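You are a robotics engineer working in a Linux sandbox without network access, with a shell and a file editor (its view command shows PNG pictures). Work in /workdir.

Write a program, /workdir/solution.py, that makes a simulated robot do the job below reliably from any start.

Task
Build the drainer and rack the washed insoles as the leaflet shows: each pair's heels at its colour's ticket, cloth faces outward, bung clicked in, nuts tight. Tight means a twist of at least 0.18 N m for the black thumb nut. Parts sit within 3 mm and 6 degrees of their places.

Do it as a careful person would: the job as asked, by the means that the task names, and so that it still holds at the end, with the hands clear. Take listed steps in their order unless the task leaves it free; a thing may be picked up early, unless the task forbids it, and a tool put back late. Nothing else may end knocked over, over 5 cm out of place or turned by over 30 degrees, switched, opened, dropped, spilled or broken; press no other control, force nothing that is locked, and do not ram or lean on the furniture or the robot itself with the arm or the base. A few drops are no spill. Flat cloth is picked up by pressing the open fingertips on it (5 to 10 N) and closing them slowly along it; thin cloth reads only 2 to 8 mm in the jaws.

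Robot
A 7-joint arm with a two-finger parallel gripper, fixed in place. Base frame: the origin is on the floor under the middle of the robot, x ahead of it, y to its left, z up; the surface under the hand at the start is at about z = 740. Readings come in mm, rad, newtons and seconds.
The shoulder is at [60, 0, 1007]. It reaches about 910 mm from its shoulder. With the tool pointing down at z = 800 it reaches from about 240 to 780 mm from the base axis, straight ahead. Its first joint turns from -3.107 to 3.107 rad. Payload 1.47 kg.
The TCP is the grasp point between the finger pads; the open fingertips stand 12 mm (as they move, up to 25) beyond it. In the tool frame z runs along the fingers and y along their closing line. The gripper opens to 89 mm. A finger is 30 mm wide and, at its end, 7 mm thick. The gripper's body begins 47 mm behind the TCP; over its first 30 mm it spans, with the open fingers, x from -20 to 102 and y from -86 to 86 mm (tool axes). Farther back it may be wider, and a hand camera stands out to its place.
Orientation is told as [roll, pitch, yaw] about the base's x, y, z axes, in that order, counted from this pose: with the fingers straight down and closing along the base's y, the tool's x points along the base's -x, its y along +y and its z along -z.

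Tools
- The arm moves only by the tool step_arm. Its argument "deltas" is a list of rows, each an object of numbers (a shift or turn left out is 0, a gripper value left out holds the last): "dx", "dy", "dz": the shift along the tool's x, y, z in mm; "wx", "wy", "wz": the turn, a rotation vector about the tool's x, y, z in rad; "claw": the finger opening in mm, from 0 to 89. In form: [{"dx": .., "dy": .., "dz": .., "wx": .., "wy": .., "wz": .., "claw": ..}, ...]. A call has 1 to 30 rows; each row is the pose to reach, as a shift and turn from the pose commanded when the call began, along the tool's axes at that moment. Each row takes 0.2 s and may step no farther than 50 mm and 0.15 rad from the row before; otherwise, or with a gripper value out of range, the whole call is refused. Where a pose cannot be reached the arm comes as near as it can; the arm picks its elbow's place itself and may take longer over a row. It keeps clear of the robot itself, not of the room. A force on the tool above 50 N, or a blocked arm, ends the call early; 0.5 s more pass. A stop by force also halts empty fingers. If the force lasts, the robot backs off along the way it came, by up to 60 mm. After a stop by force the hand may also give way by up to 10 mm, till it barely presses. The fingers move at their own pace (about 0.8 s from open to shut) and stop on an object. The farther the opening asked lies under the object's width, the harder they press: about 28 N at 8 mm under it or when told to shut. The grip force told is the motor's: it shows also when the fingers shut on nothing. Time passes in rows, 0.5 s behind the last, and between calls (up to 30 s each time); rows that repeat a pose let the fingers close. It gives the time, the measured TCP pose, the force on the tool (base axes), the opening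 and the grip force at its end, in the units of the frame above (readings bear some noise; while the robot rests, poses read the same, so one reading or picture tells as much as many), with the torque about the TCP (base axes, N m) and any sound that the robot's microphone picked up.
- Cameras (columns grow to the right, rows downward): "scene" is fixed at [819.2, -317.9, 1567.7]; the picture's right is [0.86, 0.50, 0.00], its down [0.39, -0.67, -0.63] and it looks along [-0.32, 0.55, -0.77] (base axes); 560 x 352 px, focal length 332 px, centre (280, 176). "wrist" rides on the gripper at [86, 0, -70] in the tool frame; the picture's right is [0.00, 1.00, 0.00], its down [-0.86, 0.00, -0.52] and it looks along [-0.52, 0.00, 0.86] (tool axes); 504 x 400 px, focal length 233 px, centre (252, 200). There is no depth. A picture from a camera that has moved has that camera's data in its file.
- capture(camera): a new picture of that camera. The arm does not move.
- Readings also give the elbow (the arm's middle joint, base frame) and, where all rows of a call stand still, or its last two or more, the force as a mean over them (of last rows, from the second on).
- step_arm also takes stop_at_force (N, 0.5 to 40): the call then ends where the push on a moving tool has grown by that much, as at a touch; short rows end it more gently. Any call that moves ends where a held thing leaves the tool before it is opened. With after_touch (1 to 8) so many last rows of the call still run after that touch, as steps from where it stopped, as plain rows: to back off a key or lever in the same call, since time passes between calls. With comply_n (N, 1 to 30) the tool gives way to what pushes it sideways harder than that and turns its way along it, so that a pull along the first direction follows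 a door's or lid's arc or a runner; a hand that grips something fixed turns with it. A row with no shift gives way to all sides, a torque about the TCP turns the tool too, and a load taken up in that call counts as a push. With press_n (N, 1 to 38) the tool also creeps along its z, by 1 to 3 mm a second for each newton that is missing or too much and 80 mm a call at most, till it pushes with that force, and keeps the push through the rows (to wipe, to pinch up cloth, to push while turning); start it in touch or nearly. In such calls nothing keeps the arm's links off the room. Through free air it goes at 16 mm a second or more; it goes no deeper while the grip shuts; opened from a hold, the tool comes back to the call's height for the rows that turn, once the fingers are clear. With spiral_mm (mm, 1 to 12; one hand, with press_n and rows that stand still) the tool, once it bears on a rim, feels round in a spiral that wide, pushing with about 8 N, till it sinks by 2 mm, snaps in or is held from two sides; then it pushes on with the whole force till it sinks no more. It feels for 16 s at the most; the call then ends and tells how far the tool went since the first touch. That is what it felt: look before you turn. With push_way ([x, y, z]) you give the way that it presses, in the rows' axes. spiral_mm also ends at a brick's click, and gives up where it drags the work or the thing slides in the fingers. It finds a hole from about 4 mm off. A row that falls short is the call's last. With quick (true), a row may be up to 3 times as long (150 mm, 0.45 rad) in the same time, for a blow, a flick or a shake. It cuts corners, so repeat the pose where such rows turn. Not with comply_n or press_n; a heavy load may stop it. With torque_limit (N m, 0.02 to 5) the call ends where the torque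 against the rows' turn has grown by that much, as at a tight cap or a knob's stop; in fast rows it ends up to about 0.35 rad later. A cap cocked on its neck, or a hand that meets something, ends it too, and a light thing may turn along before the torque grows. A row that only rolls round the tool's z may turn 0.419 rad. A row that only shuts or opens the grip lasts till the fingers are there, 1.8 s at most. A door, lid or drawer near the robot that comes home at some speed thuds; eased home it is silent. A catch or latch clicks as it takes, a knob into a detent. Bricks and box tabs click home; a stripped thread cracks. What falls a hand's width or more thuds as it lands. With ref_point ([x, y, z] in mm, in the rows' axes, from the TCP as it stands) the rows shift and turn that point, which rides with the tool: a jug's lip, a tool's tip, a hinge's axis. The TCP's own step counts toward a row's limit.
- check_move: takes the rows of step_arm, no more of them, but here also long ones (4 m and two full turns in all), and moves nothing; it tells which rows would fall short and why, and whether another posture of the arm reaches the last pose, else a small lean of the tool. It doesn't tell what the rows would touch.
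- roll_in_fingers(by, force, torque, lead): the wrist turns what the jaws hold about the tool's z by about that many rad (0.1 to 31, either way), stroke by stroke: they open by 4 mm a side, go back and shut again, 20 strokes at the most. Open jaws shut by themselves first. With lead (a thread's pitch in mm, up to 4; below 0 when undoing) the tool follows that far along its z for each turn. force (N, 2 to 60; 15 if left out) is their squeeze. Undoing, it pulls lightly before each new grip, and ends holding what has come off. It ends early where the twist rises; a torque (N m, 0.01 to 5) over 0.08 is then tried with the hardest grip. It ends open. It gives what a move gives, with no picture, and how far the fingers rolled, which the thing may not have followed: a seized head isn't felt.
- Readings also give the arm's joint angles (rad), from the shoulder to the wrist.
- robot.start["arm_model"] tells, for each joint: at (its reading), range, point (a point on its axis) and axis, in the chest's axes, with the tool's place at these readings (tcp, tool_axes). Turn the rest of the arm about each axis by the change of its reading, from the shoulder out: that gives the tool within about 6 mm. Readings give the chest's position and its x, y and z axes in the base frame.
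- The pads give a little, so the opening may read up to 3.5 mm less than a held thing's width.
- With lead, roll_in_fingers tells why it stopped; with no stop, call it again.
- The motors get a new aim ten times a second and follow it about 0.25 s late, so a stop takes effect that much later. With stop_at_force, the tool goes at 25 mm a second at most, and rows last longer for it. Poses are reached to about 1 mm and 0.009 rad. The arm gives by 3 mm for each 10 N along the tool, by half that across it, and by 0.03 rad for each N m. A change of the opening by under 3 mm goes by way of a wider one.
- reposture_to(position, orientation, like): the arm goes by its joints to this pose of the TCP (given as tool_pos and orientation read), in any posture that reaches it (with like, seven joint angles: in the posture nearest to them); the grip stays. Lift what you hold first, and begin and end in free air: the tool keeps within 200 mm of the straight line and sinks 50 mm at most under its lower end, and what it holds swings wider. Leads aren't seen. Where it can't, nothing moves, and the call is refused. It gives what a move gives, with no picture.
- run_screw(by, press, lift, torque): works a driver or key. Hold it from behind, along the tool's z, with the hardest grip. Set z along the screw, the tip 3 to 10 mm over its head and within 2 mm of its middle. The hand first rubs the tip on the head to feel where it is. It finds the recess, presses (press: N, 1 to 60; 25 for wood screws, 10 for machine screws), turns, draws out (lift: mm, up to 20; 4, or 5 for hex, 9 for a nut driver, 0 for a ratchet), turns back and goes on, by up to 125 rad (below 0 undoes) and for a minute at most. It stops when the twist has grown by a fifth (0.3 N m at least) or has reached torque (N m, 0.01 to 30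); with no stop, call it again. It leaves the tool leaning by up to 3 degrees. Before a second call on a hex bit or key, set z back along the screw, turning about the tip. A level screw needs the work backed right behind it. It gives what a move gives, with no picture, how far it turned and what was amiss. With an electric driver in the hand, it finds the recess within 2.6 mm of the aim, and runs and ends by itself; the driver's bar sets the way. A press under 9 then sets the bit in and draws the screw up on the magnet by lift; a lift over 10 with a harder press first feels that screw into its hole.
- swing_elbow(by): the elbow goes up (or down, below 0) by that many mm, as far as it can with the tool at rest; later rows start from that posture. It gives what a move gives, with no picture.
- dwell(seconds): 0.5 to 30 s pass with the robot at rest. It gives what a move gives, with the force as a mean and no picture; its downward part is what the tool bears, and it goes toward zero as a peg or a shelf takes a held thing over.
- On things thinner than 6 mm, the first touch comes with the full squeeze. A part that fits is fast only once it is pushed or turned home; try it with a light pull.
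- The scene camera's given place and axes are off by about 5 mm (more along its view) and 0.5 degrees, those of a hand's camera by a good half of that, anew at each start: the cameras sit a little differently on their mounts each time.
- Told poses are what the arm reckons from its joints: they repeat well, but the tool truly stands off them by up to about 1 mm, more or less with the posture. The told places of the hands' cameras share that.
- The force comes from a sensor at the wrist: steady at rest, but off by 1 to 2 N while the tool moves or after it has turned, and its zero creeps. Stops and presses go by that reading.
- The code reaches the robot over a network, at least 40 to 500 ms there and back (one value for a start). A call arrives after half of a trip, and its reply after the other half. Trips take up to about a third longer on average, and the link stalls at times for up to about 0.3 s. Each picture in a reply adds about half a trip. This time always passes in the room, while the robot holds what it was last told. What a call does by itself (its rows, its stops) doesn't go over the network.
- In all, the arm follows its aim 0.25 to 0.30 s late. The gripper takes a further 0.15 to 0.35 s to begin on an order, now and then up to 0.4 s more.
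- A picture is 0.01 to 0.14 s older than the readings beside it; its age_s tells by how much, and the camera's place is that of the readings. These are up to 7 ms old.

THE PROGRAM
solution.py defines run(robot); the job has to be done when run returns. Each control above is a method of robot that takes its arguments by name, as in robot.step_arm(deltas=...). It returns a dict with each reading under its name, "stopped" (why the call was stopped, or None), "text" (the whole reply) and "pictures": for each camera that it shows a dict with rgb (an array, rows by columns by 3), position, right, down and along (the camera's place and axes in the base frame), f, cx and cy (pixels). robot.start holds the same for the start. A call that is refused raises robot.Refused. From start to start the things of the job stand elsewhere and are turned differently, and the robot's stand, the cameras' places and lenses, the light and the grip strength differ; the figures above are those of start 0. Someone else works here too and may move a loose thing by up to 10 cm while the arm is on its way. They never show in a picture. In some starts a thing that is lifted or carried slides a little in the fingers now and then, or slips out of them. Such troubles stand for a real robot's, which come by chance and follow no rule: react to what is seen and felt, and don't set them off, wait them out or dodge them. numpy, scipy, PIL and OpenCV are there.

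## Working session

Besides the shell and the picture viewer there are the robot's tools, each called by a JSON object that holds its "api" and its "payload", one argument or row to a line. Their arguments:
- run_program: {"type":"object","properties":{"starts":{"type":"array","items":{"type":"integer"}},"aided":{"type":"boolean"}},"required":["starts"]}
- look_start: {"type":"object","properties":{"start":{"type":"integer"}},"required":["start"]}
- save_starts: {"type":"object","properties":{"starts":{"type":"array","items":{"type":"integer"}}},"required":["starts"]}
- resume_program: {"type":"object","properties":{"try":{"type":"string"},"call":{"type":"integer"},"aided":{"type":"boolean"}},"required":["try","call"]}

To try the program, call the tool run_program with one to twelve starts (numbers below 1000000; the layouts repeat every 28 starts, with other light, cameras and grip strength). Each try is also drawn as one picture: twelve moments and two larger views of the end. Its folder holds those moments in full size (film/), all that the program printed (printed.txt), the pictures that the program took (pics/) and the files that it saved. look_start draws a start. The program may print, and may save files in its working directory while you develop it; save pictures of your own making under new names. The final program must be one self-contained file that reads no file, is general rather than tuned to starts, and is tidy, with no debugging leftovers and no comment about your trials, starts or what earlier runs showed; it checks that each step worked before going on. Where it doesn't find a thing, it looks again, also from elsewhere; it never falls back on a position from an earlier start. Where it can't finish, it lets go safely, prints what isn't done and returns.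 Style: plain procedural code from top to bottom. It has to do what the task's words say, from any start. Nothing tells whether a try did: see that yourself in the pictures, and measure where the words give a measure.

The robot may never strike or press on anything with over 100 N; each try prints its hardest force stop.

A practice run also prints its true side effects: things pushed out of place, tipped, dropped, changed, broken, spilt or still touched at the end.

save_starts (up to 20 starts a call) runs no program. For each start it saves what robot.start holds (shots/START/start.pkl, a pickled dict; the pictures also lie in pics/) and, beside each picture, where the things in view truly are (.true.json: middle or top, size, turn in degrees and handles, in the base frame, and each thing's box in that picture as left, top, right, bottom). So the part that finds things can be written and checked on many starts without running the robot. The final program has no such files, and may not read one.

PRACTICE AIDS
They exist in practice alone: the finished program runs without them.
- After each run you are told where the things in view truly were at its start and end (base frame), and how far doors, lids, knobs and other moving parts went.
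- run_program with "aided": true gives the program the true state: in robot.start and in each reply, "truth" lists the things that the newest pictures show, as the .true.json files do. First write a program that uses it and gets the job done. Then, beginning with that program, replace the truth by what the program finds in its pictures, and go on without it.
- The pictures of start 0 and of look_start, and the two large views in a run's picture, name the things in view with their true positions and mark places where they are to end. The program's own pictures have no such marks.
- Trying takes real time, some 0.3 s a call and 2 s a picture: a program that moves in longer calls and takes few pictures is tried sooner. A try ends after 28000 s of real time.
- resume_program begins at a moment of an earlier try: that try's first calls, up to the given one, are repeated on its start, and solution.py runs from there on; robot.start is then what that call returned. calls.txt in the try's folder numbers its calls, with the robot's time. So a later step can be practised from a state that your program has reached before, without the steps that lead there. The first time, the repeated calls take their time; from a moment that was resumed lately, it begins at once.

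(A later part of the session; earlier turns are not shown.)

```bash
cd /workdir && cat src/0_head.py src/a_geom.py src/b_models.py
```

```text
"""Build the insole drainer and rack the insoles as the leaflet shows.

Every thing is a set of prisms with a pose (a 4 x 4 frame, in mm). Things are found by their colours in
the wrist camera's pictures and placed exactly by their edges. Each part is looked at again before it is
gripped and before it is set in, is felt home, and is looked at once more afterwards.
"""
import itertools

import cv2
import numpy as np
from numpy.linalg import inv, norm
from scipy.optimize import linear_sum_assignment
from scipy.spatial.transform import Rotation

SHOULDER = np.array([60.0, 0.0, 1007.0])
DOWN = np.diag([1.0, -1.0, -1.0, 1.0])
COLOURS = dict(table=(195, 190, 165), steel=(196, 199, 194), black=(56, 56, 53), hole=(20, 20, 18),
               slot=(85, 85, 82), white=(232, 237, 227), red=(169, 57, 48), teal=(59, 131, 121),
               wood=(183, 150, 103), green=(22, 84, 55), foam=(105, 102, 88), grey=(120, 117, 108),
               blue=(75, 110, 162), orange=(197, 117, 63), purple=(113, 87, 140))
PAIRS = dict(grey=268, blue=258, orange=250, purple=240)  # lengths, in the leaflet's order from the left
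SOLE = [(-100, 0), (-111, 2.2), (-120.5, 8.5), (-126.8, 18), (-129, 29), (-126.8, 40), (-120.5, 49.5), (-111, 55.8),
        (-100, 58), (-55, 58), (-15, 58), (10, 68), (38, 81), (62, 85), (85, 83), (105, 77), (120, 68),
        (127, 59), (129, 50), (126, 39), (117, 26), (103, 13.5), (85, 4), (65, 0)]  # outline at length 258
SLOTS = (-84, -28, 28, 84)  # the tickets' places along the pan's rail
FLOOR, RAIL, SLOT_Y, ROD_TOP, ROD_X = 8.0, 21.2, -131.1, 169.0, 138.0  # from the middle of the pan's underside

# How far a fit may move a thing: shifts (mm) and turns (rad) along and about x, y and z.
ON_TABLE = (30, 30, 0.01, 1e-5, 1e-5, 0.3)
IN_SLOT = (5, 2, 0.01, 0.03, 1e-5, 0.03)
ACROSS_SLOT = (0.01, 2, 0.01, 0.03, 1e-5, 0.03)
IN_HAND = dict(comb=(4, 0.4, 4, 0.003, 0.03, 0.004), post=(4, 0.4, 4, 0.003, 0.01, 0.004),
               handle=(4, 0.4, 4, 0.003, 0.03, 0.004))

ROUND = ('bung', 'nut', 'post')
FREEING = dict(insole=90, post=80)  # how far a part goes straight up to come free
ENTRY = dict(bung=6, comb=21, ticket=11, insole=34, post=161, handle=26, nut=7)  # how far it goes into its seat
# How much too high the hand may stop when a part that slid in the fingers is home.
PLAY = dict(bung=13, comb=4, ticket=8, insole=31, post=12, handle=9, nut=4.5)
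# The tilts about its x at which a fallen part comes to rest.
TIPS = dict(bung=(0.876, 1.834, np.pi), post=(np.pi / 2,), ticket=(np.pi / 2,), comb=(np.pi / 2,))
HALF_SPAN = dict(comb=115, handle=ROD_X, insole=60)  # from the middle of a long part to where it is seated
RINGS = [(radius * np.cos(2 * np.pi * i / count), radius * np.sin(2 * np.pi * i / count))  # spots at which to feel
         for radius, count in ((0, 1), (1.1, 6), (2.1, 12), (3.2, 16), (4.3, 22)) for i in range(count)]
THREAD = 6.8  # mm of thread that a nut runs down, at 1 mm a turn
TIGHT = 0.22  # N m felt at the wrist: the 0.18 asked for and a margin
SEEN = 0.3  # the share of its edges that must show for a thing to count as seen

STATE = {}
THINGS = []


# ---------------------------------------------------------------- poses and shapes

def pose(x=0.0, y=0.0, z=0.0, yaw=0.0):
    c, s = np.cos(yaw), np.sin(yaw)
    return np.array([[c, -s, 0, x], [s, c, 0, y], [0, 0, 1, z], [0, 0, 0, 1.0]])


def twist(shift=(0, 0, 0), turn=(0, 0, 0)):
    frame = np.eye(4)
    frame[:3, :3] = Rotation.from_rotvec(np.array(turn, float)).as_matrix()
    frame[:3, 3] = shift
    return frame


def apply(frame, points):
    return np.asarray(points, float) @ frame[:3, :3].T + frame[:3, 3]


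def raised(frame, height):
    return pose(z=height) @ frame


def turn_of(frame):
    return Rotation.from_matrix(frame[:3, :3]).as_rotvec()


def yaw_of(frame):
    return np.arctan2(frame[1, 0], frame[0, 0])


def unit(vectors):
    return vectors / np.maximum(norm(vectors, axis=-1, keepdims=True), 1e-9)


def rectangle(x0, x1, y0, y1):
    return [(x0, y0), (x1, y0), (x1, y1), (x0, y1)]


def circle(radius, x=0.0, y=0.0, corners=20):
    angles = np.arange(corners) * 2 * np.pi / corners
    return np.c_[x + radius * np.cos(angles), y + radius * np.sin(angles)]


def prism(outline, low, high, colour, axis=2, caps=None):
    """An outline drawn out along z (axis 2) or y (axis 1), with points along all its edges."""
    outline = np.array(outline, float)
    ahead = np.roll(outline, -1, 0)
    if np.sum(outline[:, 0] * ahead[:, 1] - outline[:, 1] * ahead[:, 0]) < 0:
        outline = outline[::-1]
    sides = np.roll(outline, -1, 0) - outline
    normals = unit(np.c_[sides[:, 1], -sides[:, 0], np.zeros(len(sides))])
    rows = []
    for i, (corner, side) in enumerate(zip(outline, sides)):
        count = int(norm(side) ** 0.7 / 1.9) + 1
        for part in (np.arange(count) + 0.5) / count:
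            rows.append([(*(corner + part * side), high), (*unit(side), 0), normals[i], (0, 0, 1)])
            if high - low > 0.5:
                rows.append([(*(corner + part * side), low), (*unit(side), 0), normals[i], (0, 0, -1)])
        count = int((high - low) ** 0.7 / 1.9 + 0.5)
        for part in (np.arange(count) + 0.5) / max(count, 1):
            rows.append([(*corner, low + part * (high - low)), (0, 0, 1), normals[i - 1], normals[i]])
    order = [0, 1, 2] if axis == 2 else [0, 2, 1]
    bounds = np.array([(*outline.min(0), low), (*outline.max(0), high)])
    return dict(outline=outline, sides=sides, order=order, bounds=bounds, edges=np.array(rows)[:, :, order],
                normals=np.vstack([normals, (0, 0, -1), (0, 0, 1)])[:, order],
                colours=np.array([COLOURS[colour]] * len(sides) + [COLOURS[caps or colour]] * 2, float))


def bored(radius, bore, low, high, colour):
    return [prism(circle(radius), low, high, colour), prism(circle(bore), high, high + 0.05, 'hole')]


def thing(kind, solids, frame, **more):
    edges = np.vstack([solid['edges'] for solid in solids])
    return dict(kind=kind, solids=solids, pose=frame, edges=edges, points=edges[:, 0], **more)


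def middle_of(item):
    return apply(item['pose'], (item['points'].min(0) + item['points'].max(0)) / 2)


def on_end(item):
    return item['kind'] == 'comb' and abs(item['pose'][2, 0]) > 0.9


def others_than(item):
    return [other for other in THINGS if item is None or other['solids'] is not item['solids']]


def set_pose(item, frame):
    """Give a thing a new pose; what stands on it goes along."""
    for other in THINGS:
        if other['base'] is item:
            set_pose(other, frame @ inv(item['pose']) @ other['pose'])
    item['pose'] = frame


def cast(things, eye, rays):
    """For each ray the distance to the nearest surface, its shaded colour and the index of its thing."""
    depth = np.where(rays[:, 2] < -1e-3, (STATE['table'] - eye[2]) / np.minimum(rays[:, 2], -1e-3), 1e5) + 1.0
    colour = np.tile(np.array(COLOURS['table'], float), (len(rays), 1))
    owner = np.full(len(rays), -1)
    for index, item in enumerate(things):
        start, ways = apply(inv(item['pose']), eye), rays @ item['pose'][:3, :3] + 1e-9
        for solid in item['solids']:
            origin, way = start[solid['order']], ways[:, solid['order']]
            first, second = (solid['bounds'][0] - origin) / way, (solid['bounds'][1] - origin) / way
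            enter, leave = np.minimum(first, second), np.maximum(first, second)
            near = np.flatnonzero(np.maximum(enter.max(1), 0) < np.minimum(leave.min(1), depth))
            if not len(near):
                continue
            way, enter, leave = way[near], enter[near, 2:], leave[near, 2:]
            offset, sides = solid['outline'] - origin[:2], solid['sides']
            cross = way[:, :1] * sides[:, 1] - way[:, 1:2] * sides[:, 0] + 1e-15
            reach = (offset[:, 0] * sides[:, 1] - offset[:, 1] * sides[:, 0]) / cross
            part = (offset[:, 0] * way[:, 1:2] - offset[:, 1] * way[:, :1]) / cross
            crossed = (part >= 0) & (part < 1) & (reach > enter)
            hits = np.where(crossed & (reach < leave) & (reach > 0), reach, np.inf)
            on_cap = (crossed.sum(1) % 2 == 1) & (enter[:, 0] > 0)
            face = np.where(on_cap, len(sides) + (way[:, 2] < 0), hits.argmin(1))
            reach = np.where(on_cap, enter[:, 0], hits.min(1))
            closer = reach < depth[near]
            near, face = near[closer], face[closer]
            upward = np.clip(solid['normals'][face] @ item['pose'][2, :3], 0, 1)
            depth[near], owner[near] = reach[closer], index
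            colour[near] = solid['colours'][face] * (0.65 + 0.35 * upward)[:, None]
    return depth, colour, owner


# ---------------------------------------------------------------- the things of the job

def pan_solids():
    rim = [(152, -119), (152, 144.6), (-152, 144.6), (-152, -119), (-149.5, -119), (-149.5, 142.2), (149.5, 142.2),
           (149.5, -119)]
    bracket = [(110.2, -11.6), (123.7, -11.6), (123.7, 11.6), (110.2, 11.6), (110.2, 7.9), (120, 7.9), (120, -7.9),
               (110.2, -7.9)]
    solids = [prism(rectangle(-151, 151, -142, 143), 0, FLOOR, 'steel'), prism(rim, 0, 18.2, 'steel'),
              prism(rectangle(-151.6, 151.6, -142.6, -119), 0, RAIL, 'steel'), *bored(13, 6.4, FLOOR, 15, 'steel')]
    solids += [prism(rectangle(x - 12.4, x + 12.4, SLOT_Y - 3.3, SLOT_Y + 3.3), RAIL, RAIL + 0.05, 'slot')
               for x in SLOTS]
    for side in (-1, 1):
        solids += [prism(circle(3.9, side * ROD_X), FLOOR, 149, 'steel'),
                   prism(circle(3.5, side * ROD_X), 149, ROD_TOP, 'steel')]
        solids += [prism([(side * x, y + row) for x, y in bracket], FLOOR, 28.8, 'black') for row in (-60, 60)]
    return solids


def comb_solids():
    outline = [(119, 48), (119, 0), (-119, 0), (-119, 48)]
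    for x in np.arange(-98, 99, 28):
        outline += [(x - 8, 48), (x - 4, 42), (x - 4, 14), (x + 4, 14), (x + 4, 42), (x + 8, 48)]
    return [prism(outline, -7, 7, 'white', axis=1)]


def tub_solids():
    corner = circle(17, 126, 107, 12)[:4]
    rim = np.vstack([corner, corner[::-1] * (-1, 1), -corner, corner[::-1] * (1, -1), corner[:1]])
    return [prism(np.vstack([rim, rim[::-1] * 0.97]), 0, 40, 'green'), prism(rim[:-1] * 0.97, 0, 8, 'green')]


def model(kind, colour=None):
    """A thing of the given kind, with its origin in the middle of its underside."""
    stands = dict(strip=(88, 16, 13.5), stand=(53.5, 22, 10), block=(21, 21, 13))
    colour = colour or dict(pan='steel', comb='white', tub='green', bung='red', nut='black', post='black',
                            handle='teal', leaflet='white').get(kind, 'wood')
    if kind in stands:
        x, y, z = stands[kind]
        solids = [prism(rectangle(-x, x, -y, y), 0, z, colour)]
    elif kind == 'bung':
        solids = [prism(circle(radius), low, high, colour) for radius, low, high in ((6, 0, 6), (11, 6, 9), (7.5, 9, 22))]
    elif kind == 'nut':
        solids = bored(13.5, 4, 0, 12.7, colour)
    elif kind == 'post':
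        solids = bored(9, 4.4, 0, 135, colour)
    elif kind == 'handle':
        solids = [prism(rectangle(-152, 152, -13, 13), 0, 12, colour)]
        solids += [prism(circle(4.4, x), 12, 12.05, 'hole') for x in (-ROD_X, ROD_X)]
    elif kind == 'ticket':
        solids = [prism(rectangle(-12, 12, -3, 3), 0, 40, colour)]
    elif kind == 'insole':
        solids = [prism(np.array(SOLE) * PAIRS[colour] / 258, -3, 3, colour, axis=1, caps='foam')]
    elif kind == 'leaflet':
        solids = [prism([(0, 0), (156, 271), (159, 269), (4, 0)], -218, 218, colour, axis=1)]
    else:
        solids = dict(pan=pan_solids, comb=comb_solids, tub=tub_solids)[kind]()
    item = thing(kind, solids, np.eye(4), colour=colour, base=None, turned=0.0)
    if kind == 'leaflet':
        item['points'] = lattice(range(0, 157, 6), range(-216, 217, 12), [0]) @ [[1, 0, 1.73], [0, 1, 0], [0, 0, 0]]
    return item


def lattice(xs, ys, zs):
    return np.array(list(itertools.product(xs, ys, zs)), float)


def marks_of(item, rest):
    """Groups of points of a resting thing where a colour should (weight above 0) or should not show."""
    kind, teeth = item['kind'], np.arange(-112, 113, 28)
    if kind == 'pan':
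        return [('black', 1.0, lattice((-120, 120), (-69, -60, -51, 51, 60, 69), [20])),
                ('black', -1.0, lattice((-120, -90, 90, 120), (-90, -30, 30, 90), [20])),
                ('steel', 0.5, lattice((-135, -45, 45, 135), (-100, -30, 30, 100), [20]))]
    if kind == 'comb' and rest[2, 2] > 0.9:
        return [('bright', 1.0, lattice(teeth, (-2, 2), [47])), ('bright', -0.6, lattice(teeth[1:] - 14, (-2, 2), [47])),
                ('bright', -0.2, lattice(teeth, (-13, 13), [47])), ('pale', 0.4, lattice(teeth[1:] - 14, [0], [47]))]
    if kind == 'comb':
        return [('bright', weight, apply(rest, lattice(xs, [7], zs))) for weight, xs, zs in
                ((1.0, teeth, (7, 20, 34)), (0.3, teeth[1:] - 14, [7]), (-0.8, teeth[1:] - 14, (20, 34)),
                 (-0.5, teeth, (-6, 54)))]
    if kind == 'tub':
        rows = np.arange(-98, 99, 28)
        return [('green', 1.0, lattice((-141, 141), rows, [38])), ('green', -0.5, lattice((-153, 153), rows, [38])),
                ('green', 0.5, lattice(rows, (-122, 122), [38])), ('green', -0.5, lattice(rows, (-140, 140), [38])),
                ('edge', 1.0, lattice(range(-90, 0, 20), rows, [65])),
                ('edge', -1.0, lattice(range(-90, 0, 20), rows[1:] - 14, [65]))]
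    if kind == 'leaflet':
        ink = [(50, y) for y in (20, 41, 62, -105, -126, -147)] + [(132, y) for y in range(-168, 169, 84)]
        paper = [(50, y) for y in (115, -30, -70, -180, -200)] + [(132, y) for y in range(-210, 211, 84)]
        return [('bright', weight, np.array([(up / 2, y, up * 0.866) for up, y in places]))
                for weight, places in ((-0.7, ink), (1.0, paper))]
    points = apply(rest, item['points'])
    height = points[:, 2].max() * (0.7 if kind in ('bung', 'insole') else 1.0)
    hull = cv2.approxPolyDP(cv2.convexHull(np.float32(points[:, :2])), 1.0, True)[:, 0]
    corners = np.c_[hull, np.full(len(hull), height)]
    sides = np.roll(corners, -1, 0) - corners
    rim = np.vstack([corners + part * sides for part in (0.2, 0.5, 0.8)])
    outward = np.tile(unit(np.cross(sides, (0, 0, 1))), (3, 1))
    colour = 'bright' if kind == 'comb' else item['colour']
    marks = [(colour, 1.0, rim - 3.5 * outward), (colour, -1.0, rim + 6 * outward)]
    if kind == 'stand':
        marks.append(('black', 0.5, lattice((-30, 30), [0], (70, 135))))
    return marks
```

```bash
cd /workdir && cat src/c_edges.py src/d_find.py
```

```text
# ---------------------------------------------------------------- fitting shapes to pictures

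def view_of(picture, tool, opening):
    """A picture of the wrist camera, with the hand that hides a part of it."""
    solids = [prism(rectangle(-40, 40, -60, 60), -150, -45, 'black')]
    for side in (-1, 1):
        inner, tip = side * (opening / 2 - 1), fingertip(opening)
        solids += [prism(rectangle(-17, 17, inner, inner + side * 19), -30, tip + 2, 'black'),
                   prism(rectangle(-21, 21, inner, inner + side * 50), -80, tip - 42, 'black')]
    return dict(hand=thing('hand', solids, tool), f=picture['f'], centre=np.array([picture['cx'], picture['cy']]) - 0.5,
                soft=cv2.GaussianBlur(np.float32(picture['rgb'] * STATE['gain']), (0, 0), 0.6))


def fingertip(opening):
    """How far the fingertips stand beyond the TCP."""
    return float(np.interp(opening, (20, 40, 60, 89), (25.5, 24.3, 21, 12.5)))


def camera_of(view):
    return view['hand']['pose'] @ STATE['mount']


def project(view, points):
    local = apply(inv(camera_of(view)), points)
    return local[..., :2] / np.maximum(local[..., 2:], 1.0) * view['f'] + view['centre']


def rays_of(view, pixels):
    flat = (np.asarray(pixels, float) - view['centre']) / view['f']
    return unit(np.c_[flat, np.ones(len(flat))]) @ camera_of(view)[:3, :3].T


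def sample(image, pixels, how=cv2.INTER_LINEAR):
    pixels = np.float32(pixels)
    return cv2.remap(image, pixels[..., 0], pixels[..., 1], how, borderMode=cv2.BORDER_REPLICATE)


def inside(view, pixels):
    """Whether pixels lie in the picture, above the rows where the wrist may show."""
    return np.all((pixels > 4) & (pixels < np.array(view['soft'].shape[1::-1]) - (5, 35)), -1)


def seen_edges(view, item):
    """The edge points of a thing that a view should show: place, picture normal and change of colour."""
    frame, eye = item['pose'], camera_of(view)[:3, 3]
    point, tangent, face1, face2 = item['edges'].transpose(1, 0, 2)
    to_eye = apply(inv(frame), eye) - point
    front1, front2 = np.sum(face1 * to_eye, 1) > 0, np.sum(face2 * to_eye, 1) > 0
    pixel = project(view, apply(frame, point))
    keep = inside(view, pixel) & ((front1 != front2) | (front1 & (np.sum(face1 * face2, 1) < 0.87)))
    point, tangent, pixel, distance = point[keep], tangent[keep], pixel[keep], norm(to_eye[keep], axis=1)
    along = unit(project(view, apply(frame, point + tangent)) - pixel)
    normal = np.c_[-along[:, 1], along[:, 0]]
    scene = [item] + others_than(item) + [view['hand']]
    depth, colour, owner = cast(scene, eye, rays_of(view, np.vstack([pixel + 0.8 * normal, pixel - 0.8 * normal])))
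    depth, colour, owner = depth.reshape(2, -1), colour.reshape(2, -1, 3), owner.reshape(2, -1)
    direct = cast(scene, eye, rays_of(view, pixel))[0]
    change = colour[0] - colour[1]
    keep = (direct > distance - 1.0) & (norm(change, axis=1) > 6) & (owner == 0).any(0)
    keep &= ~((owner > 0) & (depth < distance - 4)).any(0)
    keep &= (owner != len(scene) - 1).all(0) | (norm(change, axis=1) > 60)
    return point[keep], normal[keep], change[keep]


def edge_strength(view, pixel, normal, change, steps):
    """How much the picture looks like the expected edge at the given steps along each normal."""
    places = pixel[:, None] + steps[:, None] * normal[:, None]
    ahead = sample(view['soft'], places + 0.7 * normal[:, None], cv2.INTER_CUBIC)
    behind = sample(view['soft'], places - 0.7 * normal[:, None], cv2.INTER_CUBIC)
    known = norm(change, axis=1) > 105
    strength = np.where(known[:, None], np.sum((ahead - behind) * unit(change)[:, None], 2),
                        norm(ahead - behind, axis=2))
    return np.maximum(strength, 0) / (50 + (ahead + behind).mean((1, 2))[:, None] / 2)


def match_edges(view, frame, edges, reach):
    """For each edge point the step along its normal to the edge in the picture, and the trust in it."""
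    point, normal, change = edges
    steps = np.arange(-reach - 0.5, reach + 0.6, 0.5)
    strength = edge_strength(view, project(view, apply(frame, point)), normal, change, steps)
    left, middle, right = strength[:, :-2], strength[:, 1:-1], strength[:, 2:]
    peaks = np.where((middle >= left) & (middle > right), middle, 0)
    best = np.argmax(peaks ** 0.7 * np.exp(-(steps[1:-1] / reach) ** 2), 1)
    left, middle, right, peak = (a[np.arange(len(best)), best] for a in (left, middle, right, peaks))
    step = steps[best + 1] + 0.25 * np.clip((right - left) / np.maximum(2 * middle - left - right, 1e-6), -1, 1)
    return step, peak ** 2 / (peak ** 2 + 0.1 ** 2)


def edge_rows(view, frame, point, normal):
    """How each edge point moves along its normal with a twist of the thing and of the camera."""
    relative = inv(camera_of(view)) @ frame
    local = apply(relative, point)
    slope = np.c_[normal, -np.sum(normal * local[:, :2], 1) / local[:, 2]] * view['f'] / local[:, 2:]
    own = slope @ relative[:3, :3]
    return np.c_[own, np.cross(point, own)], -np.c_[slope, np.cross(local, slope)]


def fit(item, views, reaches, slack=ON_TABLE, axes=None, mount_slack=(1e-6,) * 6):
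    """Move a thing within its slack (and the camera on its mount) till its edges lie on those in the views."""
    axes = pose(*item['pose'][:3, 3]) if axes is None else axes
    local, mount = inv(axes) @ item['pose'], STATE['mount']
    if item['kind'] in ROUND:
        slack = np.r_[slack[:3], np.where(abs(local[:3, 2]) > 0.99, 1e-5, slack[3:])]
    stiffness, moved = 0.5 / np.r_[slack, mount_slack] ** 2, np.zeros(12)
    for reach in reaches:
        edges = [seen_edges(view, item) for view in views]
        for _ in range(2):
            matrix, vector = np.diag(stiffness), -stiffness * moved
            for view, (point, normal, change) in zip(views, edges):
                if len(point):
                    step, trust = match_edges(view, item['pose'], (point, normal, change), reach)
                    weight = trust / (1 + (3 * step / reach) ** 2) * np.where(norm(change, axis=1) > 105, 1, 0.25)
                    rows = np.hstack(edge_rows(view, item['pose'] @ inv(local), apply(local, point), normal))
                    matrix, vector = matrix + rows.T @ (rows * weight[:, None]), vector + rows.T @ (weight * step)
            moved += np.linalg.solve(matrix, vector)
            set_pose(item, axes @ twist(moved[:3], moved[3:6]) @ local)
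            STATE['mount'] = mount @ twist(moved[6:9], moved[9:])
    return agreement(item, views)


def agreement(item, views):
    """The share of a thing's expected edges that the views do show."""
    found, count = 0.0, 2
    for view in views:
        edges = seen_edges(view, item)
        if len(edges[0]):
            step, trust = match_edges(view, item['pose'], edges, 3)
            weight = np.clip(norm(edges[2], axis=1) / 105, 0.3, 1)
            found, count = found + np.sum(weight * trust * np.exp(-step ** 2)), count + weight.sum()
    return found / count


# ---------------------------------------------------------------- finding things

def balance_colours(views):
    """Scale the camera's colours so that the table shows in its known colour."""
    pixels = []
    for view in views:
        below = camera_of(view)[:3, 3] * (1, 1, 0) + lattice(range(-90, 91, 6), range(-90, 91, 6), [STATE['table']])
        outward = 140 * unit((below.mean(0) - SHOULDER) * (1, 1, 0))
        pixels.append(sample(view['soft'], project(view, below + outward)[None])[0])
    pixels = np.log(np.vstack(pixels) + 1.0)
    pixels = pixels[pixels.mean(1) > np.percentile(pixels.mean(1), 80) - 0.3]
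    tints = pixels - pixels.mean(1, keepdims=True)
    alike = norm(tints[::10, None] - tints, axis=2) < 0.012
    common = alike.sum(1) > 0.4 * alike.sum(1).max()
    warmest = np.argmax(np.where(common, tints[::10, 0] - tints[::10, 2] + 0.04 * alike.mean(1) / alike.mean(1).max(), -9))
    STATE['gain'] = np.float32(COLOURS['table'] / np.exp(np.median(pixels[alike[warmest]], 0)))
    for view in views:
        view['soft'] *= STATE['gain']


def likeness(pixels, colour):
    """How much pixels look like a colour in any light, from 0 to 1; 'bright' runs from -1 to 1."""
    seen = np.log(pixels + np.float32(12))
    if colour == 'bright':
        return np.clip(2.5 * (seen[..., 2] - np.float32(np.log(COLOURS['table'][2] + 12))), -1, 0.6)
    if colour == 'edge':
        return np.max([likeness(pixels, pair) for pair in PAIRS], 0)
    known = np.log(np.float32(COLOURS['steel' if colour == 'pale' else colour]) + 12)
    light = (seen - known).mean(-1)
    tint = norm(seen - known - light[..., None], axis=-1)
    spread = dict(steel=0.06, pale=0.2, black=0.2).get(colour, 0.07 + 0.3 * float(norm(known - known.mean())))
    shade = np.maximum(light - 0.25, 0) + np.maximum(-light - (9 if colour == 'black' else 0.5), 0)
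    return np.exp(-(tint / spread) ** 2 - (shade / 0.3) ** 2)


def open_pixels(view, item):
    """1 where a view shows neither the hand nor another known thing, the pan aside."""
    mask = np.ones(view['soft'].shape[:2], np.float32)
    known = [other for other in others_than(item) if other['kind'] not in ('pan', 'block') and other['base'] is not item]
    for other in [view['hand']] + known:
        for solid in other['solids']:
            points = apply(other['pose'], solid['edges'][:, 0])
            points = points[apply(inv(camera_of(view)), points)[:, 2] > 15]
            if len(points):
                cv2.fillConvexPoly(mask, cv2.convexHull(np.int32(np.round(project(view, points)))), 0)
    return mask


def propose(item, views, rest, centre, span, count):
    """The poses within a square round the centre where the views show a resting thing's colours best."""
    marks = marks_of(item, rest)
    radius = max(norm(points[:, :2], axis=1).max() for _, _, points in marks)
    cell = 6.0 if item['kind'] == 'leaflet' else 3.0
    inner, pad = int(span / cell), int(radius / cell) + 2
    steps = np.arange(-inner - pad, inner + pad + 1) * cell
    ground = np.stack(np.broadcast_arrays(centre[0] + steps[:, None], centre[1] + steps, STATE['table']), -1)
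    masks, layers = [open_pixels(view, item) for view in views], {}
    for colour, height in {(colour, round(z)) for colour, _, points in marks for z in points[:, 2]}:
        total, seen = 0, 0.3
        for view, mask in zip(views, masks):
            pixels = project(view, ground + (0, 0, height))
            valid = sample(mask, pixels) * inside(view, pixels)
            total, seen = total + valid * sample(likeness(view['soft'], colour), pixels), seen + valid
        layers[colour, height] = cv2.GaussianBlur(total / seen, (0, 0), 0.6)
    size = 2 * inner + 1
    best, best_yaw = np.full((size, size), -9, np.float32), np.zeros((size, size))
    full = 2 * np.pi if item['kind'] in ('leaflet', 'insole', 'tub') or abs(rest[2, 2]) < 0.9 else np.pi
    for yaw in np.arange(0, full, 1.5 * cell / radius):
        score = np.zeros_like(best)
        for colour, weight, points in marks:
            for x, y, z in apply(pose(yaw=yaw), points):
                i, j = pad + round(x / cell), pad + round(y / cell)
                score += weight / len(points) * layers[colour, round(z)][i:i + size, j:j + size]
        best_yaw[score > best] = yaw
        best = np.maximum(best, score)
    found = []
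    for _ in range(count):
        i, j = np.unravel_index(best.argmax(), best.shape)
        found.append((best[i, j], pose(*ground[pad + i, pad + j], best_yaw[i, j])))
        cv2.circle(best, (int(j), int(i)), 6, -9, -1)
    return found


def best_views(item, views, count=4):
    shown = [len(seen_edges(view, item)[0]) / norm(camera_of(view)[:3, 3] - middle_of(item)) for view in views]
    return [views[i] for i in np.argsort(shown)[::-1][:count] if shown[i] > 0]


def rests_of(item):
    """The ways in which a thing may stand or lie, with its middle over the origin."""
    rests = [np.eye(4)]
    for angle in TIPS.get(item['kind'], ()):
        points = apply(twist(turn=(angle, 0, 0)), item['points'])
        rests.append(twist((0, -points[:, 1].mean(), -points[:, 2].min()), (angle, 0, 0)))
    return rests


def ground_at(point):
    """How high the floor of the pan or the tub lies over the table there."""
    inner = [abs(apply(inv(item['pose']), point)[:2]) < item['points'].max(0)[:2]
             for item in THINGS if item['kind'] in ('pan', 'tub')]
    return FLOOR * any(map(all, inner))


def count_teeth(comb, views):
    """Shift a comb by whole teeth to where the views show its ends."""
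    frame, scores = comb['pose'], {}
    for teeth in range(-3, 4):
        comb['pose'] = frame @ pose(28 * teeth)
        scores[teeth] = agreement(comb, views) - 0.015 * abs(teeth)
    comb['pose'] = frame @ pose(28 * max(scores, key=scores.get))


def search(item, views, centre, span):
    """Set a thing to the pose at which the views show it best, and tell how well they do."""
    tried, kind = [], item['kind']
    for rest in rests_of(item):
        turns = 2 if kind == 'pan' else 16 if kind == 'bung' and abs(rest[2, 2]) < 0.9 and span < 50 else 1
        proposals = propose(item, views, rest, centre, span, 4)
        for (score, frame), turn in itertools.product(proposals, range(turns)):
            if score >= proposals[0][0] - 0.2:
                frame = raised(frame, ground_at(frame[:3, 3]) * (kind in ENTRY))
                set_pose(item, frame @ pose(yaw=2 * np.pi * turn / turns) @ rest)
                edges = fit(item, best_views(item, views), (6, 4, 3, 2) if span < 50 else (3, 2))
                tried.append((score * edges, item['pose'], score, edges))
    tried.sort(key=lambda entry: -entry[0])
    STATE['tried'] = tried #DEV
    there = [entry for entry in tried if norm(entry[1][:2, 3] - tried[0][1][:2, 3]) < 35 and entry[0] >= tried[0][0] - 0.2]
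    set_pose(item, max(there, key=lambda entry: entry[3] + 0.2 * entry[2])[1])
    if kind == 'comb':
        count_teeth(item, best_views(item, views))
    return tried[0][0]


def colours_at(item, views, points):
    """The colours that the views show at those of a thing's points that nothing hides."""
    colours = [np.zeros((0, 3), np.float32)]
    for view in views:
        eye, places = camera_of(view)[:3, 3], apply(item['pose'], points)
        depth = cast([item, view['hand']] + others_than(item), eye, unit(places - eye))[0]
        shown = inside(view, project(view, places)) & (depth > norm(places - eye, axis=1) - 1)
        colours.append(sample(view['soft'], project(view, places)[None])[0][shown])
    return np.vstack(colours)


def sort_by_colour(kind, holder, places, colours, views):
    """Add the things that stand at the holder's places, each with the colour that shows there."""
    spots = lattice((-7, 0, 7), [0], [40])
    costs = np.zeros((len(places), len(colours), 2))
    for j, colour in enumerate(colours):
        item = model(kind, colour)
        if kind == 'insole':
            spots = item['points'][(item['points'][:, 2] > 50) & (item['points'][:, 1] > 2.9)] * (1, 0, 1)
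        for i, turn in itertools.product(range(len(places)), (0, 1)):
            item['pose'] = holder['pose'] @ places[i] @ pose(yaw=turn * np.pi)
            alike = likeness(colours_at(item, views, spots), colour)
            costs[i, j, turn] = -np.log(alike.sum() / (len(alike) + 1) + 1e-6)
    items = []
    for i, j in zip(*linear_sum_assignment(costs.min(2))):
        frame = holder['pose'] @ places[i] @ pose(yaw=costs[i, j].argmin() * np.pi)
        items.append(dict(model(kind, colours[j]), pose=frame, base=holder))
    THINGS.extend(items)
    STATE['costs'] = costs #DEV
    return items


def cloth_side(insole, views):
    """Above 0 where the cloth, which is darker and more coloured than the foam, faces along the insole's y."""
    faces = [colours_at(insole, views, lattice(range(45, 91, 9), [y], (54, 59, 64))) for y in (-3, 3)]
    if min(map(len, faces)) < 5:
        return 0.0
    darkest = [np.log(np.median(face, 0).min() + 12) for face in faces]
    return darkest[0] - darkest[1]
```

```bash
cd /workdir && cat src/e_arm.py src/f_plan.py
```

```text
# ---------------------------------------------------------------- moving the arm

def bearing_of(point):
    return np.arctan2(point[1] - SHOULDER[1], point[0] - SHOULDER[0])


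def tool_at(point, heading, pitch=0.0):
    """The tool at a point, its camera toward the heading and its fingers pitched that way."""
    return pose(*point, heading) @ DOWN @ twist(turn=(0, pitch, 0))


def posture(tool):
    """For a tool pose with the elbow up: the joint angles, the arm's stretch and points along its outer links."""
    axis = tool[:3, 2]
    flange = tool[:3, 3] - 246.8 * axis - SHOULDER
    forearm = unit(flange)
    for _ in range(8):
        link = unit(forearm - axis * (forearm @ axis))
        wrist = flange - 76 * link
        swing = np.arctan2(wrist[1], wrist[0])
        bend = np.arccos(np.clip((wrist @ wrist - 297.7 ** 2 - 351.2 ** 2) / (2 * 297.7 * 351.2), -1, 1))
        upper = np.arctan2(norm(wrist[:2]), wrist[2]) - np.arctan2(351.2 * np.sin(bend), 297.7 + 351.2 * np.cos(bend))
        outward, up = np.array([np.cos(swing), np.sin(swing), 0]), np.array([0, 0, 1.0])
        forearm = np.sin(upper + bend + 0.2225) * outward + np.cos(upper + bend + 0.2225) * up
    across, hinge = np.cross(up, outward), np.cross(link, axis)
    joints = [swing, upper - 0.1773, 0, bend + 0.3998, np.arctan2(np.cross(across, hinge) @ forearm, across @ hinge),
              np.arccos(np.clip(forearm @ axis, -1, 1)), np.arctan2(-hinge @ tool[:3, 0], link @ tool[:3, 0])]
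    elbow = 297.7 * (np.sin(upper) * outward + np.cos(upper) * up)
    links = np.vstack([np.linspace(flange + 70 * axis, flange, 3), np.linspace(wrist, elbow, 7)]) + SHOULDER
    return np.array(joints), norm(wrist), links


def strain(tool):
    """How awkward a tool pose is for the arm; infinite where it is out of reach."""
    joints, stretch, links = posture(tool)
    folded = norm((links[3] - SHOULDER)[:2]) < 95 or abs(joints[0] - bearing_of(tool[:3, 3])) > 1
    if not 140 < stretch < 641 or not 0.2 < joints[5] < 2.9 or abs(joints[6]) > 2.95 or folded:
        return np.inf
    return (max(stretch - 620, 0) / 25) ** 2 + 0.02 * abs(joints[6]) + 0.1 * abs(joints[4]) + max(tool[2, 2] + 0.5, 0)


def within_reach(tool):
    """The pose drawn toward the shoulder's axis as far as the arm's length asks."""
    inward = pose(*(-4 * unit((tool[:3, 3] - SHOULDER)[:2])))
    for _ in range(100):
        if posture(tool)[1] < 641:
            break
        tool = inward @ tool
    return tool


def note(reply):
    tool = twist(reply['tool_pos'], Rotation.from_euler('xyz', reply['orientation']).as_rotvec())
    STATE.update(tool=tool @ pose(yaw=np.pi) @ DOWN, opening=reply['gripper_width'], force=np.array(reply['ft_force']),
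                 torque=np.array(reply['wrist_torque']), joints=np.array(reply['joint angles']))
    dev_note(reply) #DEV
    return reply


def line_to(goal, pace):
    """Poses in even steps of at most pace (mm) from the commanded pose to the goal."""
    whole = inv(STATE['aim']) @ goal
    count = int(max(norm(whole[:3, 3]) / pace, norm(turn_of(whole)) / 0.14)) + 1
    return [STATE['aim'] @ twist(whole[:3, 3] * part, turn_of(whole) * part) for part in np.arange(1, count + 1) / count]


def follow(path, claw=None, **options):
    """Run the tool through the poses and keep track of the pose commanded."""
    for first in range(0, len(path), 30):
        poses = path[first:first + 30]
        steps = [inv(STATE['aim']) @ frame for frame in poses]
        rows = [dict(zip(('dx', 'dy', 'dz', 'wx', 'wy', 'wz'), map(float, (*step[:3, 3], *turn_of(step)))),
                     **({} if claw is None else dict(claw=float(claw)))) for step in steps]
        reply = note(STATE['robot'].step_arm(deltas=rows, **options))
        STATE['aim'] = poses[-1].copy()
        lag = inv(STATE['aim']) @ STATE['tool']
        if reply['stopped'] or 'press_n' in options or norm(lag[:3, 3]) > 15:
            axis = STATE['tool'][:3, 2]
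            STATE['aim'] = (STATE['tool'] if norm(turn_of(lag)) > 0.03 else STATE['aim']).copy()
            STATE['aim'][:3, 3] = STATE['tool'][:3, 3] - 0.15 * (STATE['force'] + axis * (STATE['force'] @ axis))
            break
    check_grip()
    return reply


def check_grip():
    held = STATE['held']
    if held is not None and STATE['opening'] < 0.6 * STATE['width']:
        held['pose'], STATE['held'] = held['home'][0], None
        raise RuntimeError('it slipped out of the fingers')


def move(goal, pace=45.0):
    """Move in a straight line through free air."""
    for _ in range(2):
        if follow(line_to(goal, pace))['stopped']:
            raise RuntimeError('a move was stopped')
        if norm(STATE['tool'][:3, 3] - goal[:3, 3]) < 3.5:
            return
        STATE['aim'] = STATE['tool']
    raise RuntimeError('a move fell short')


def feel(goal, force):
    """Move toward the goal till the push grows by the force; tell whether it did."""
    return bool(follow(line_to(goal, 4.0), stop_at_force=force)['stopped'])


def settle(goal, points, tolerance=0.5):
    """Trim the pose till the given points (tool frame) stand over their goals."""
    for _ in range(4):
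        error = apply(goal, points) - apply(STATE['tool'], points)
        dev('  settle', error.ravel()) #DEV
        if norm(error[:, :2], axis=1).max() < tolerance and abs(error[:, 2]).max() < 1:
            break
        lag = inv(STATE['tool']) @ goal
        follow([STATE['aim'] @ twist(0.8 * lag[:3, 3], 0.8 * turn_of(lag))])


def set_claw(opening):
    follow([STATE['aim']], claw=np.clip(opening, 0, 89))


def tool_of(joints):
    """The tool's pose at the given joint angles."""
    arm, frame = STATE['arm'], pose(z=SHOULDER[2])
    for angle, at, point, axis in zip(joints, arm['at'], np.array(arm['point']), np.array(arm['axis'])):
        frame = frame @ twist(point, unit(axis) * (angle - at)) @ pose(*-point)
    return frame @ twist(arm['tcp'], turn_of(np.array(arm['tool_axes']).T))


def clearance(tool, obstacles):
    """How near the hand and what it holds come to the obstacles."""
    near, held = gaps(hand_boxes(STATE['opening']), apply(inv(tool), obstacles)).min(), STATE['held']
    if held is None:
        return near
    bounds = np.array([[held['points'].min(0), held['points'].max(0)]])
    return min(near, gaps(bounds, apply(inv(tool @ STATE['in_hand']), obstacles))[0])


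def swing_to(goal, splits=3):
    """Go by the joints, with the elbow up; a swing that is refused or would pass near something goes in two."""
    robot, joints, obstacles = STATE['robot'], posture(goal)[0], obstacles_for(STATE['held'])
    between = [tool_of(angles) for angles in np.linspace(STATE['joints'], joints, 17)]
    room = [clearance(frame, obstacles) for frame in between]
    if not splits or min(room) > min(28, room[0] - 5, room[-1] - 5):
        angles = Rotation.from_matrix((goal @ DOWN @ pose(yaw=np.pi))[:3, :3]).as_euler('xyz')
        try:
            reply = note(robot.reposture_to(position=goal[:3, 3].tolist(), orientation=angles.tolist(),
                                            like=joints.tolist()))
            STATE['aim'] = STATE['tool'] if reply['stopped'] else goal
            check_grip()
            if reply['stopped']:
                raise RuntimeError(f"a swing was stopped ({reply['stopped']})")
            return
        except robot.Refused:
            dev('  refused', splits, STATE['joints'], joints) #DEV
            if not splits:
                move(goal)
                return
    dev('  split', min(room)) #DEV
    level = (between[0][2, 3] + between[-1][2, 3]) / 2
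    swing_to(within_reach(raised(between[8], max(level - between[8][2, 3], 0) + 12 * splits)), splits - 1)
    swing_to(goal, splits - 1)


def way_up(tool, hang):
    """Poses from the tool's up to where something that hangs so far below it clears the rods and a comb on end."""
    tops = [STATE['table'] + ROD_TOP] + [item['pose'][2, 3] + 120 for item in others_than(STATE['held']) if on_end(item)]
    rise = max(max(tops) + 40 + hang - tool[2, 3], 0)
    return [within_reach(raised(tool, height)) for height in np.linspace(0, rise, int(np.ceil(rise / 36)) + 1)]


def hang_of(tool):
    """How far the hand and what it holds reach below the TCP."""
    lowest = lowest_of(tool, 20).min() - 5
    if STATE['held'] is not None:
        lowest = min(lowest, apply(tool @ STATE['in_hand'], STATE['held']['points'])[:, 2].min())
    return tool[2, 3] - lowest


def climb():
    path = way_up(STATE['aim'], hang_of(STATE['aim']))[1:]
    if path and follow(path)['stopped']:
        raise RuntimeError('the way up was stopped')


def travel(goal):
    """Go up, over everything and down to the goal."""
    climb()
    path = way_up(goal, hang_of(goal))[::-1]
    swing_to(path[0])
    if path[1:] and follow(path[1:])['stopped']:
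        raise RuntimeError('the way down was stopped')


def look():
    note(STATE['robot'].dwell(seconds=0.5))
    check_grip()
    picture = STATE['robot'].capture(camera='wrist')['pictures']['wrist']
    if STATE['held'] is not None:
        STATE['held']['pose'] = STATE['tool'] @ STATE['in_hand']
    dev_look() #DEV
    return view_of(picture, STATE['tool'], STATE['opening'])


def look_from(tool):
    travel(within_reach(tool))
    return look()


# ---------------------------------------------------------------- choosing grips

def hand_boxes(opening):
    """The hand as boxes in the tool frame (least and greatest corner): four for the fingers, two for their links."""
    half, tip = opening / 2, fingertip(opening)
    boxes = [[(-wide, side * half, low), (wide, side * (half + thick), high)] for wide, thick, low, high in
             ((15, 9, tip - 24, tip), (15, 14, tip - 45, tip - 24), (20, 42, -100, tip - 45)) for side in (-1, 1)]
    boxes += [[(-38, -52, -150), (38, 52, -47)], [(-58, -52, -125), (-35, 52, -60)], [(35, -24, -150), (117, 24, -50)]]
    return np.sort(np.array(boxes, float), 1)


def gaps(boxes, points):
    """For each box how near the points come to it; below 0 where one is inside."""
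    outside = np.maximum(boxes[:, None, 0] - points, points - boxes[:, None, 1])
    return (norm(np.maximum(outside, 0), axis=2) + np.minimum(outside.max(2), 0)).min(1, initial=99)


def obstacles_for(part):
    """Points on all the other things, on the pegs of the posts' stand and on the robot's own foot."""
    foot = [np.c_[circle(75, *SHOULDER[:2]), np.full(20, z)] for z in np.arange(STATE['table'], SHOULDER[2] + 60, 20)]
    pegs = [apply(item['pose'], lattice((-33, -27, 27, 33), (-3, 3), range(10, 56, 9)))
            for item in THINGS if item['kind'] == 'stand']
    return np.vstack(foot + pegs + [apply(item['pose'], item['points']) for item in others_than(part)])


def lowest_of(tool, opening):
    """The height of the lowest corner of each of the hand's boxes."""
    return tool[2, 3] + (hand_boxes(opening) * tool[2, :3]).min(1).sum(1)


def crowding(tool, opening, obstacles):
    """A cost for how near the hand and arm come to the obstacles and the table; infinite where they would touch."""
    boxes, local = hand_boxes(opening), apply(inv(tool), obstacles)
    near = gaps(boxes, local[np.all((local > (-80, -110, -170)) & (local < (140, 110, 45)), 1)])
    lowest = lowest_of(tool, opening) - STATE['table']
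    links = posture(tool)[2]
    high = obstacles[obstacles[:, 2] > links[:, 2].min() - 80]
    body = min(near[4:].min(), lowest[4:].min() - FLOOR, links[:, 2].min() - STATE['table'] - 58,
               norm(links[:, None] - high, axis=2).min(initial=999) - 58)
    if near[:4].min() < 0.5 or lowest[:4].min() < 0.5 or body < 4:
        return np.inf
    return 0.1 * max(4 - near[:4].min(), 0) + 0.3 * max(2 - lowest[:4].min(), 0) + 0.06 * max(16 - body, 0)


def visit_cost(tool, opening, obstacles, height):
    """The cost of a tool pose and of the way to it from above, which is straight up to the given height."""
    if lowest_of(tool, opening).min() < STATE['table']:
        return np.inf
    cost, worst = strain(tool) + strain(raised(tool, height)), 0
    for frame in way_up(tool, 100) + [raised(tool, 16)] if cost < np.inf else []:
        worst = max(worst, crowding(frame, opening, obstacles) if strain(frame) < np.inf else np.inf)
        if worst == np.inf:
            break
    return cost + worst


def grip_at(x, low, heading, pitch, corner, width):
    """The tool with its fingertips down to the given height; pitched, they meet the part toward their lower corner."""
    corner *= np.clip(pitch / 0.4, -1, 1)
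    place = (x, 0, low + (15 - abs(corner)) * abs(np.sin(pitch)))
    return tool_at(place, heading, pitch) @ pose(corner, 0, -fingertip(width))


def grips_of(part):
    """Ways to hold a part, cheapest first: cost, the tool's pose in the part's frame, and the width gripped."""
    kind = part['kind']
    if kind == 'insole':
        top = np.array(SOLE[4:19]) * PAIRS[part['colour']] / 258
        spots = [(abs(x - 30) / 150, x, np.interp(x, *top.T) - 24, 0, 6) for x in (-75, -45, -15, 30, 45, 60, 75)]
    elif kind in ROUND:
        low, width = dict(bung=(10.5, 15), nut=(2.5, 27), post=(104, 18))[kind]
        spots = [(0, 0, low, yaw, width) for yaw in np.arange(12) * np.pi / 12]
    else:
        spots = dict(comb=[(abs(x) / 60, x, 22, 0, 14) for x in range(-112, 113, 28)],
                     handle=[(abs(x) / 60, x, 2, 0, 26) for x in range(-60, 61, 30)],
                     ticket=[(0, 0, 19, 0, 6), (1, 0, 19, np.pi / 2, 24)])[kind]
    pitches = 0.14 * (np.arange(-2, 6) if kind in HALF_SPAN else np.arange(-6, 8))
    grips = [(cost + 1.5 * abs(pitch), grip_at(x, low, yaw + flip, pitch, 0 if kind == 'insole' else 7, width), width)
             for cost, x, low, yaw, width in spots for flip in (0, np.pi) for pitch in pitches]
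    return sorted(grips, key=lambda grip: grip[0])


def fallen_grips(part):
    """Ways to hold a fallen part that leave room to turn it up: a comb by its edges, others by a corner of the pads."""
    if part['kind'] == 'comb':
        return [(abs(x) / 30 + abs(pitch - 0.56), twist((0, 0, 24), (-np.pi / 2, 0, 0)) @ grip_at(x, -5, flip, pitch, 7, 48), 48)
                for x in (0, -28, 28) for flip in (0, np.pi) for pitch in np.arange(5) * 0.14]
    z, corner, depth, width = dict(bung=(7.5, 7, 3, 22), post=(115, 10, 4.5, 18), ticket=(30, 13.5, 1.2, 24))[part['kind']]
    return [(1, tool_at((0, 0, z), heading, pitch) @ pose(side * corner, 0, depth - fingertip(width)), width)
            for heading in (-np.pi / 2, np.pi / 2) for side in (-1, 1) for pitch in np.arange(-44, 45) * 0.07]


def turns_of(part):
    """The ways in which a part may be turned as it goes into its seat; an insole may only lean a little."""
    if part['kind'] == 'insole':
        return [twist((0, 14 * lean, 0), (lean, 0, 0)) for lean in (0, -0.035, 0.035)]
    count = 24 if part['kind'] in ROUND else 2
    return [pose(yaw=2 * np.pi * i / count) for i in range(count)]


def leaned(grip, lean, width):
    """The grip leaned sideways about its fingertips, which reaches farther."""
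    tips = pose(z=fingertip(width))
    return raised(grip @ tips @ twist(turn=(lean, 0, 0)) @ inv(tips), (width / 2 + 6) * abs(lean))


def choose_grip(part, grips, targets, height, leans=(0,)):
    """The cheapest way to hold a part that serves both where it is and at one of the targets, or None."""
    obstacles, least, plan, arrivals = obstacles_for(part), np.inf, None, {}
    for lean, (cost, grip, width) in itertools.product(leans, grips):
        cost += 10 * abs(lean)
        if cost >= least or abs((part['pose'] @ grip)[2, 1]) > 0.14:
            continue
        tool, lift = part['pose'] @ leaned(grip, lean, width), FREEING.get(part['kind'], 20)
        taking, opening = min((visit_cost(tool, width + play, obstacles, lift) - play / 200, width + play)
                              for play in (10, 20))
        for target in targets if cost + taking < least else ():
            key = tuple(np.round(target @ grip, 2).ravel())
            if key not in arrivals:
                slant = abs((target @ grip)[2, 1])
                arrivals[key] = 40 * slant + (visit_cost(target @ grip, width + 10, obstacles, height)
                                              if slant < 0.1 else np.inf)
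            if cost + taking + arrivals[key] < least:
                least = cost + taking + arrivals[key]
                plan = dict(grip=grip, lean=lean, width=width, opening=opening, target=target)
    dev(' plan', least, plan and (plan['grip'][:3, 3], np.arcsin(plan['grip'][2, 0]), plan['lean'])) #DEV
    return plan


def spins_for(part, rest):
    """The turns about the upright with which a part at rest takes up about the same room."""
    count = 2 if np.ptp(apply(rest, part['points'])[:, :2], axis=0).max() > 60 else 8
    return [pose(yaw=2 * np.pi * i / count) for i in range(count)]


def free_spots(part, rest):
    """Poses for a part at rest on the bare table, spread out between the other things, the roomiest first."""
    obstacles, points, spots, spread = obstacles_for(part), apply(rest, part['points']), [], []
    bounds = np.array([[(*points.min(0)[:2], -9), (*points.max(0)[:2], 999)]])
    corners = lattice(*bounds[0].T[:2], [0])
    for radius, bearing, yaw in lattice(range(360, 641, 40), STATE['ahead'] + np.arange(-1.2, 1.2, 0.05), np.arange(6)):
        frame = pose(*SHOULDER[:2], STATE['table'], bearing) @ pose(radius, yaw=yaw * np.pi / 6)
        inland = min(cv2.pointPolygonTest(STATE['spread'], (x, y), True) for x, y, _ in apply(frame, corners))
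        if inland > 5 and not ground_at(frame[:3, 3]):
            room = gaps(bounds, apply(inv(frame), obstacles))[0]
            if room > 14:
                spots.append((min(room, 60) - norm(frame[:2, 3] - part['pose'][:2, 3]) / 30, frame))
    for _, frame in sorted(spots, key=lambda spot: -spot[0]):
        if len(spread) < 8 and all(norm(frame[:3, 3] - other[:3, 3]) > 50 for other in spread):
            spread.append(frame)
    return [frame @ turn @ rest for frame in spread for turn in spins_for(part, rest)]
```

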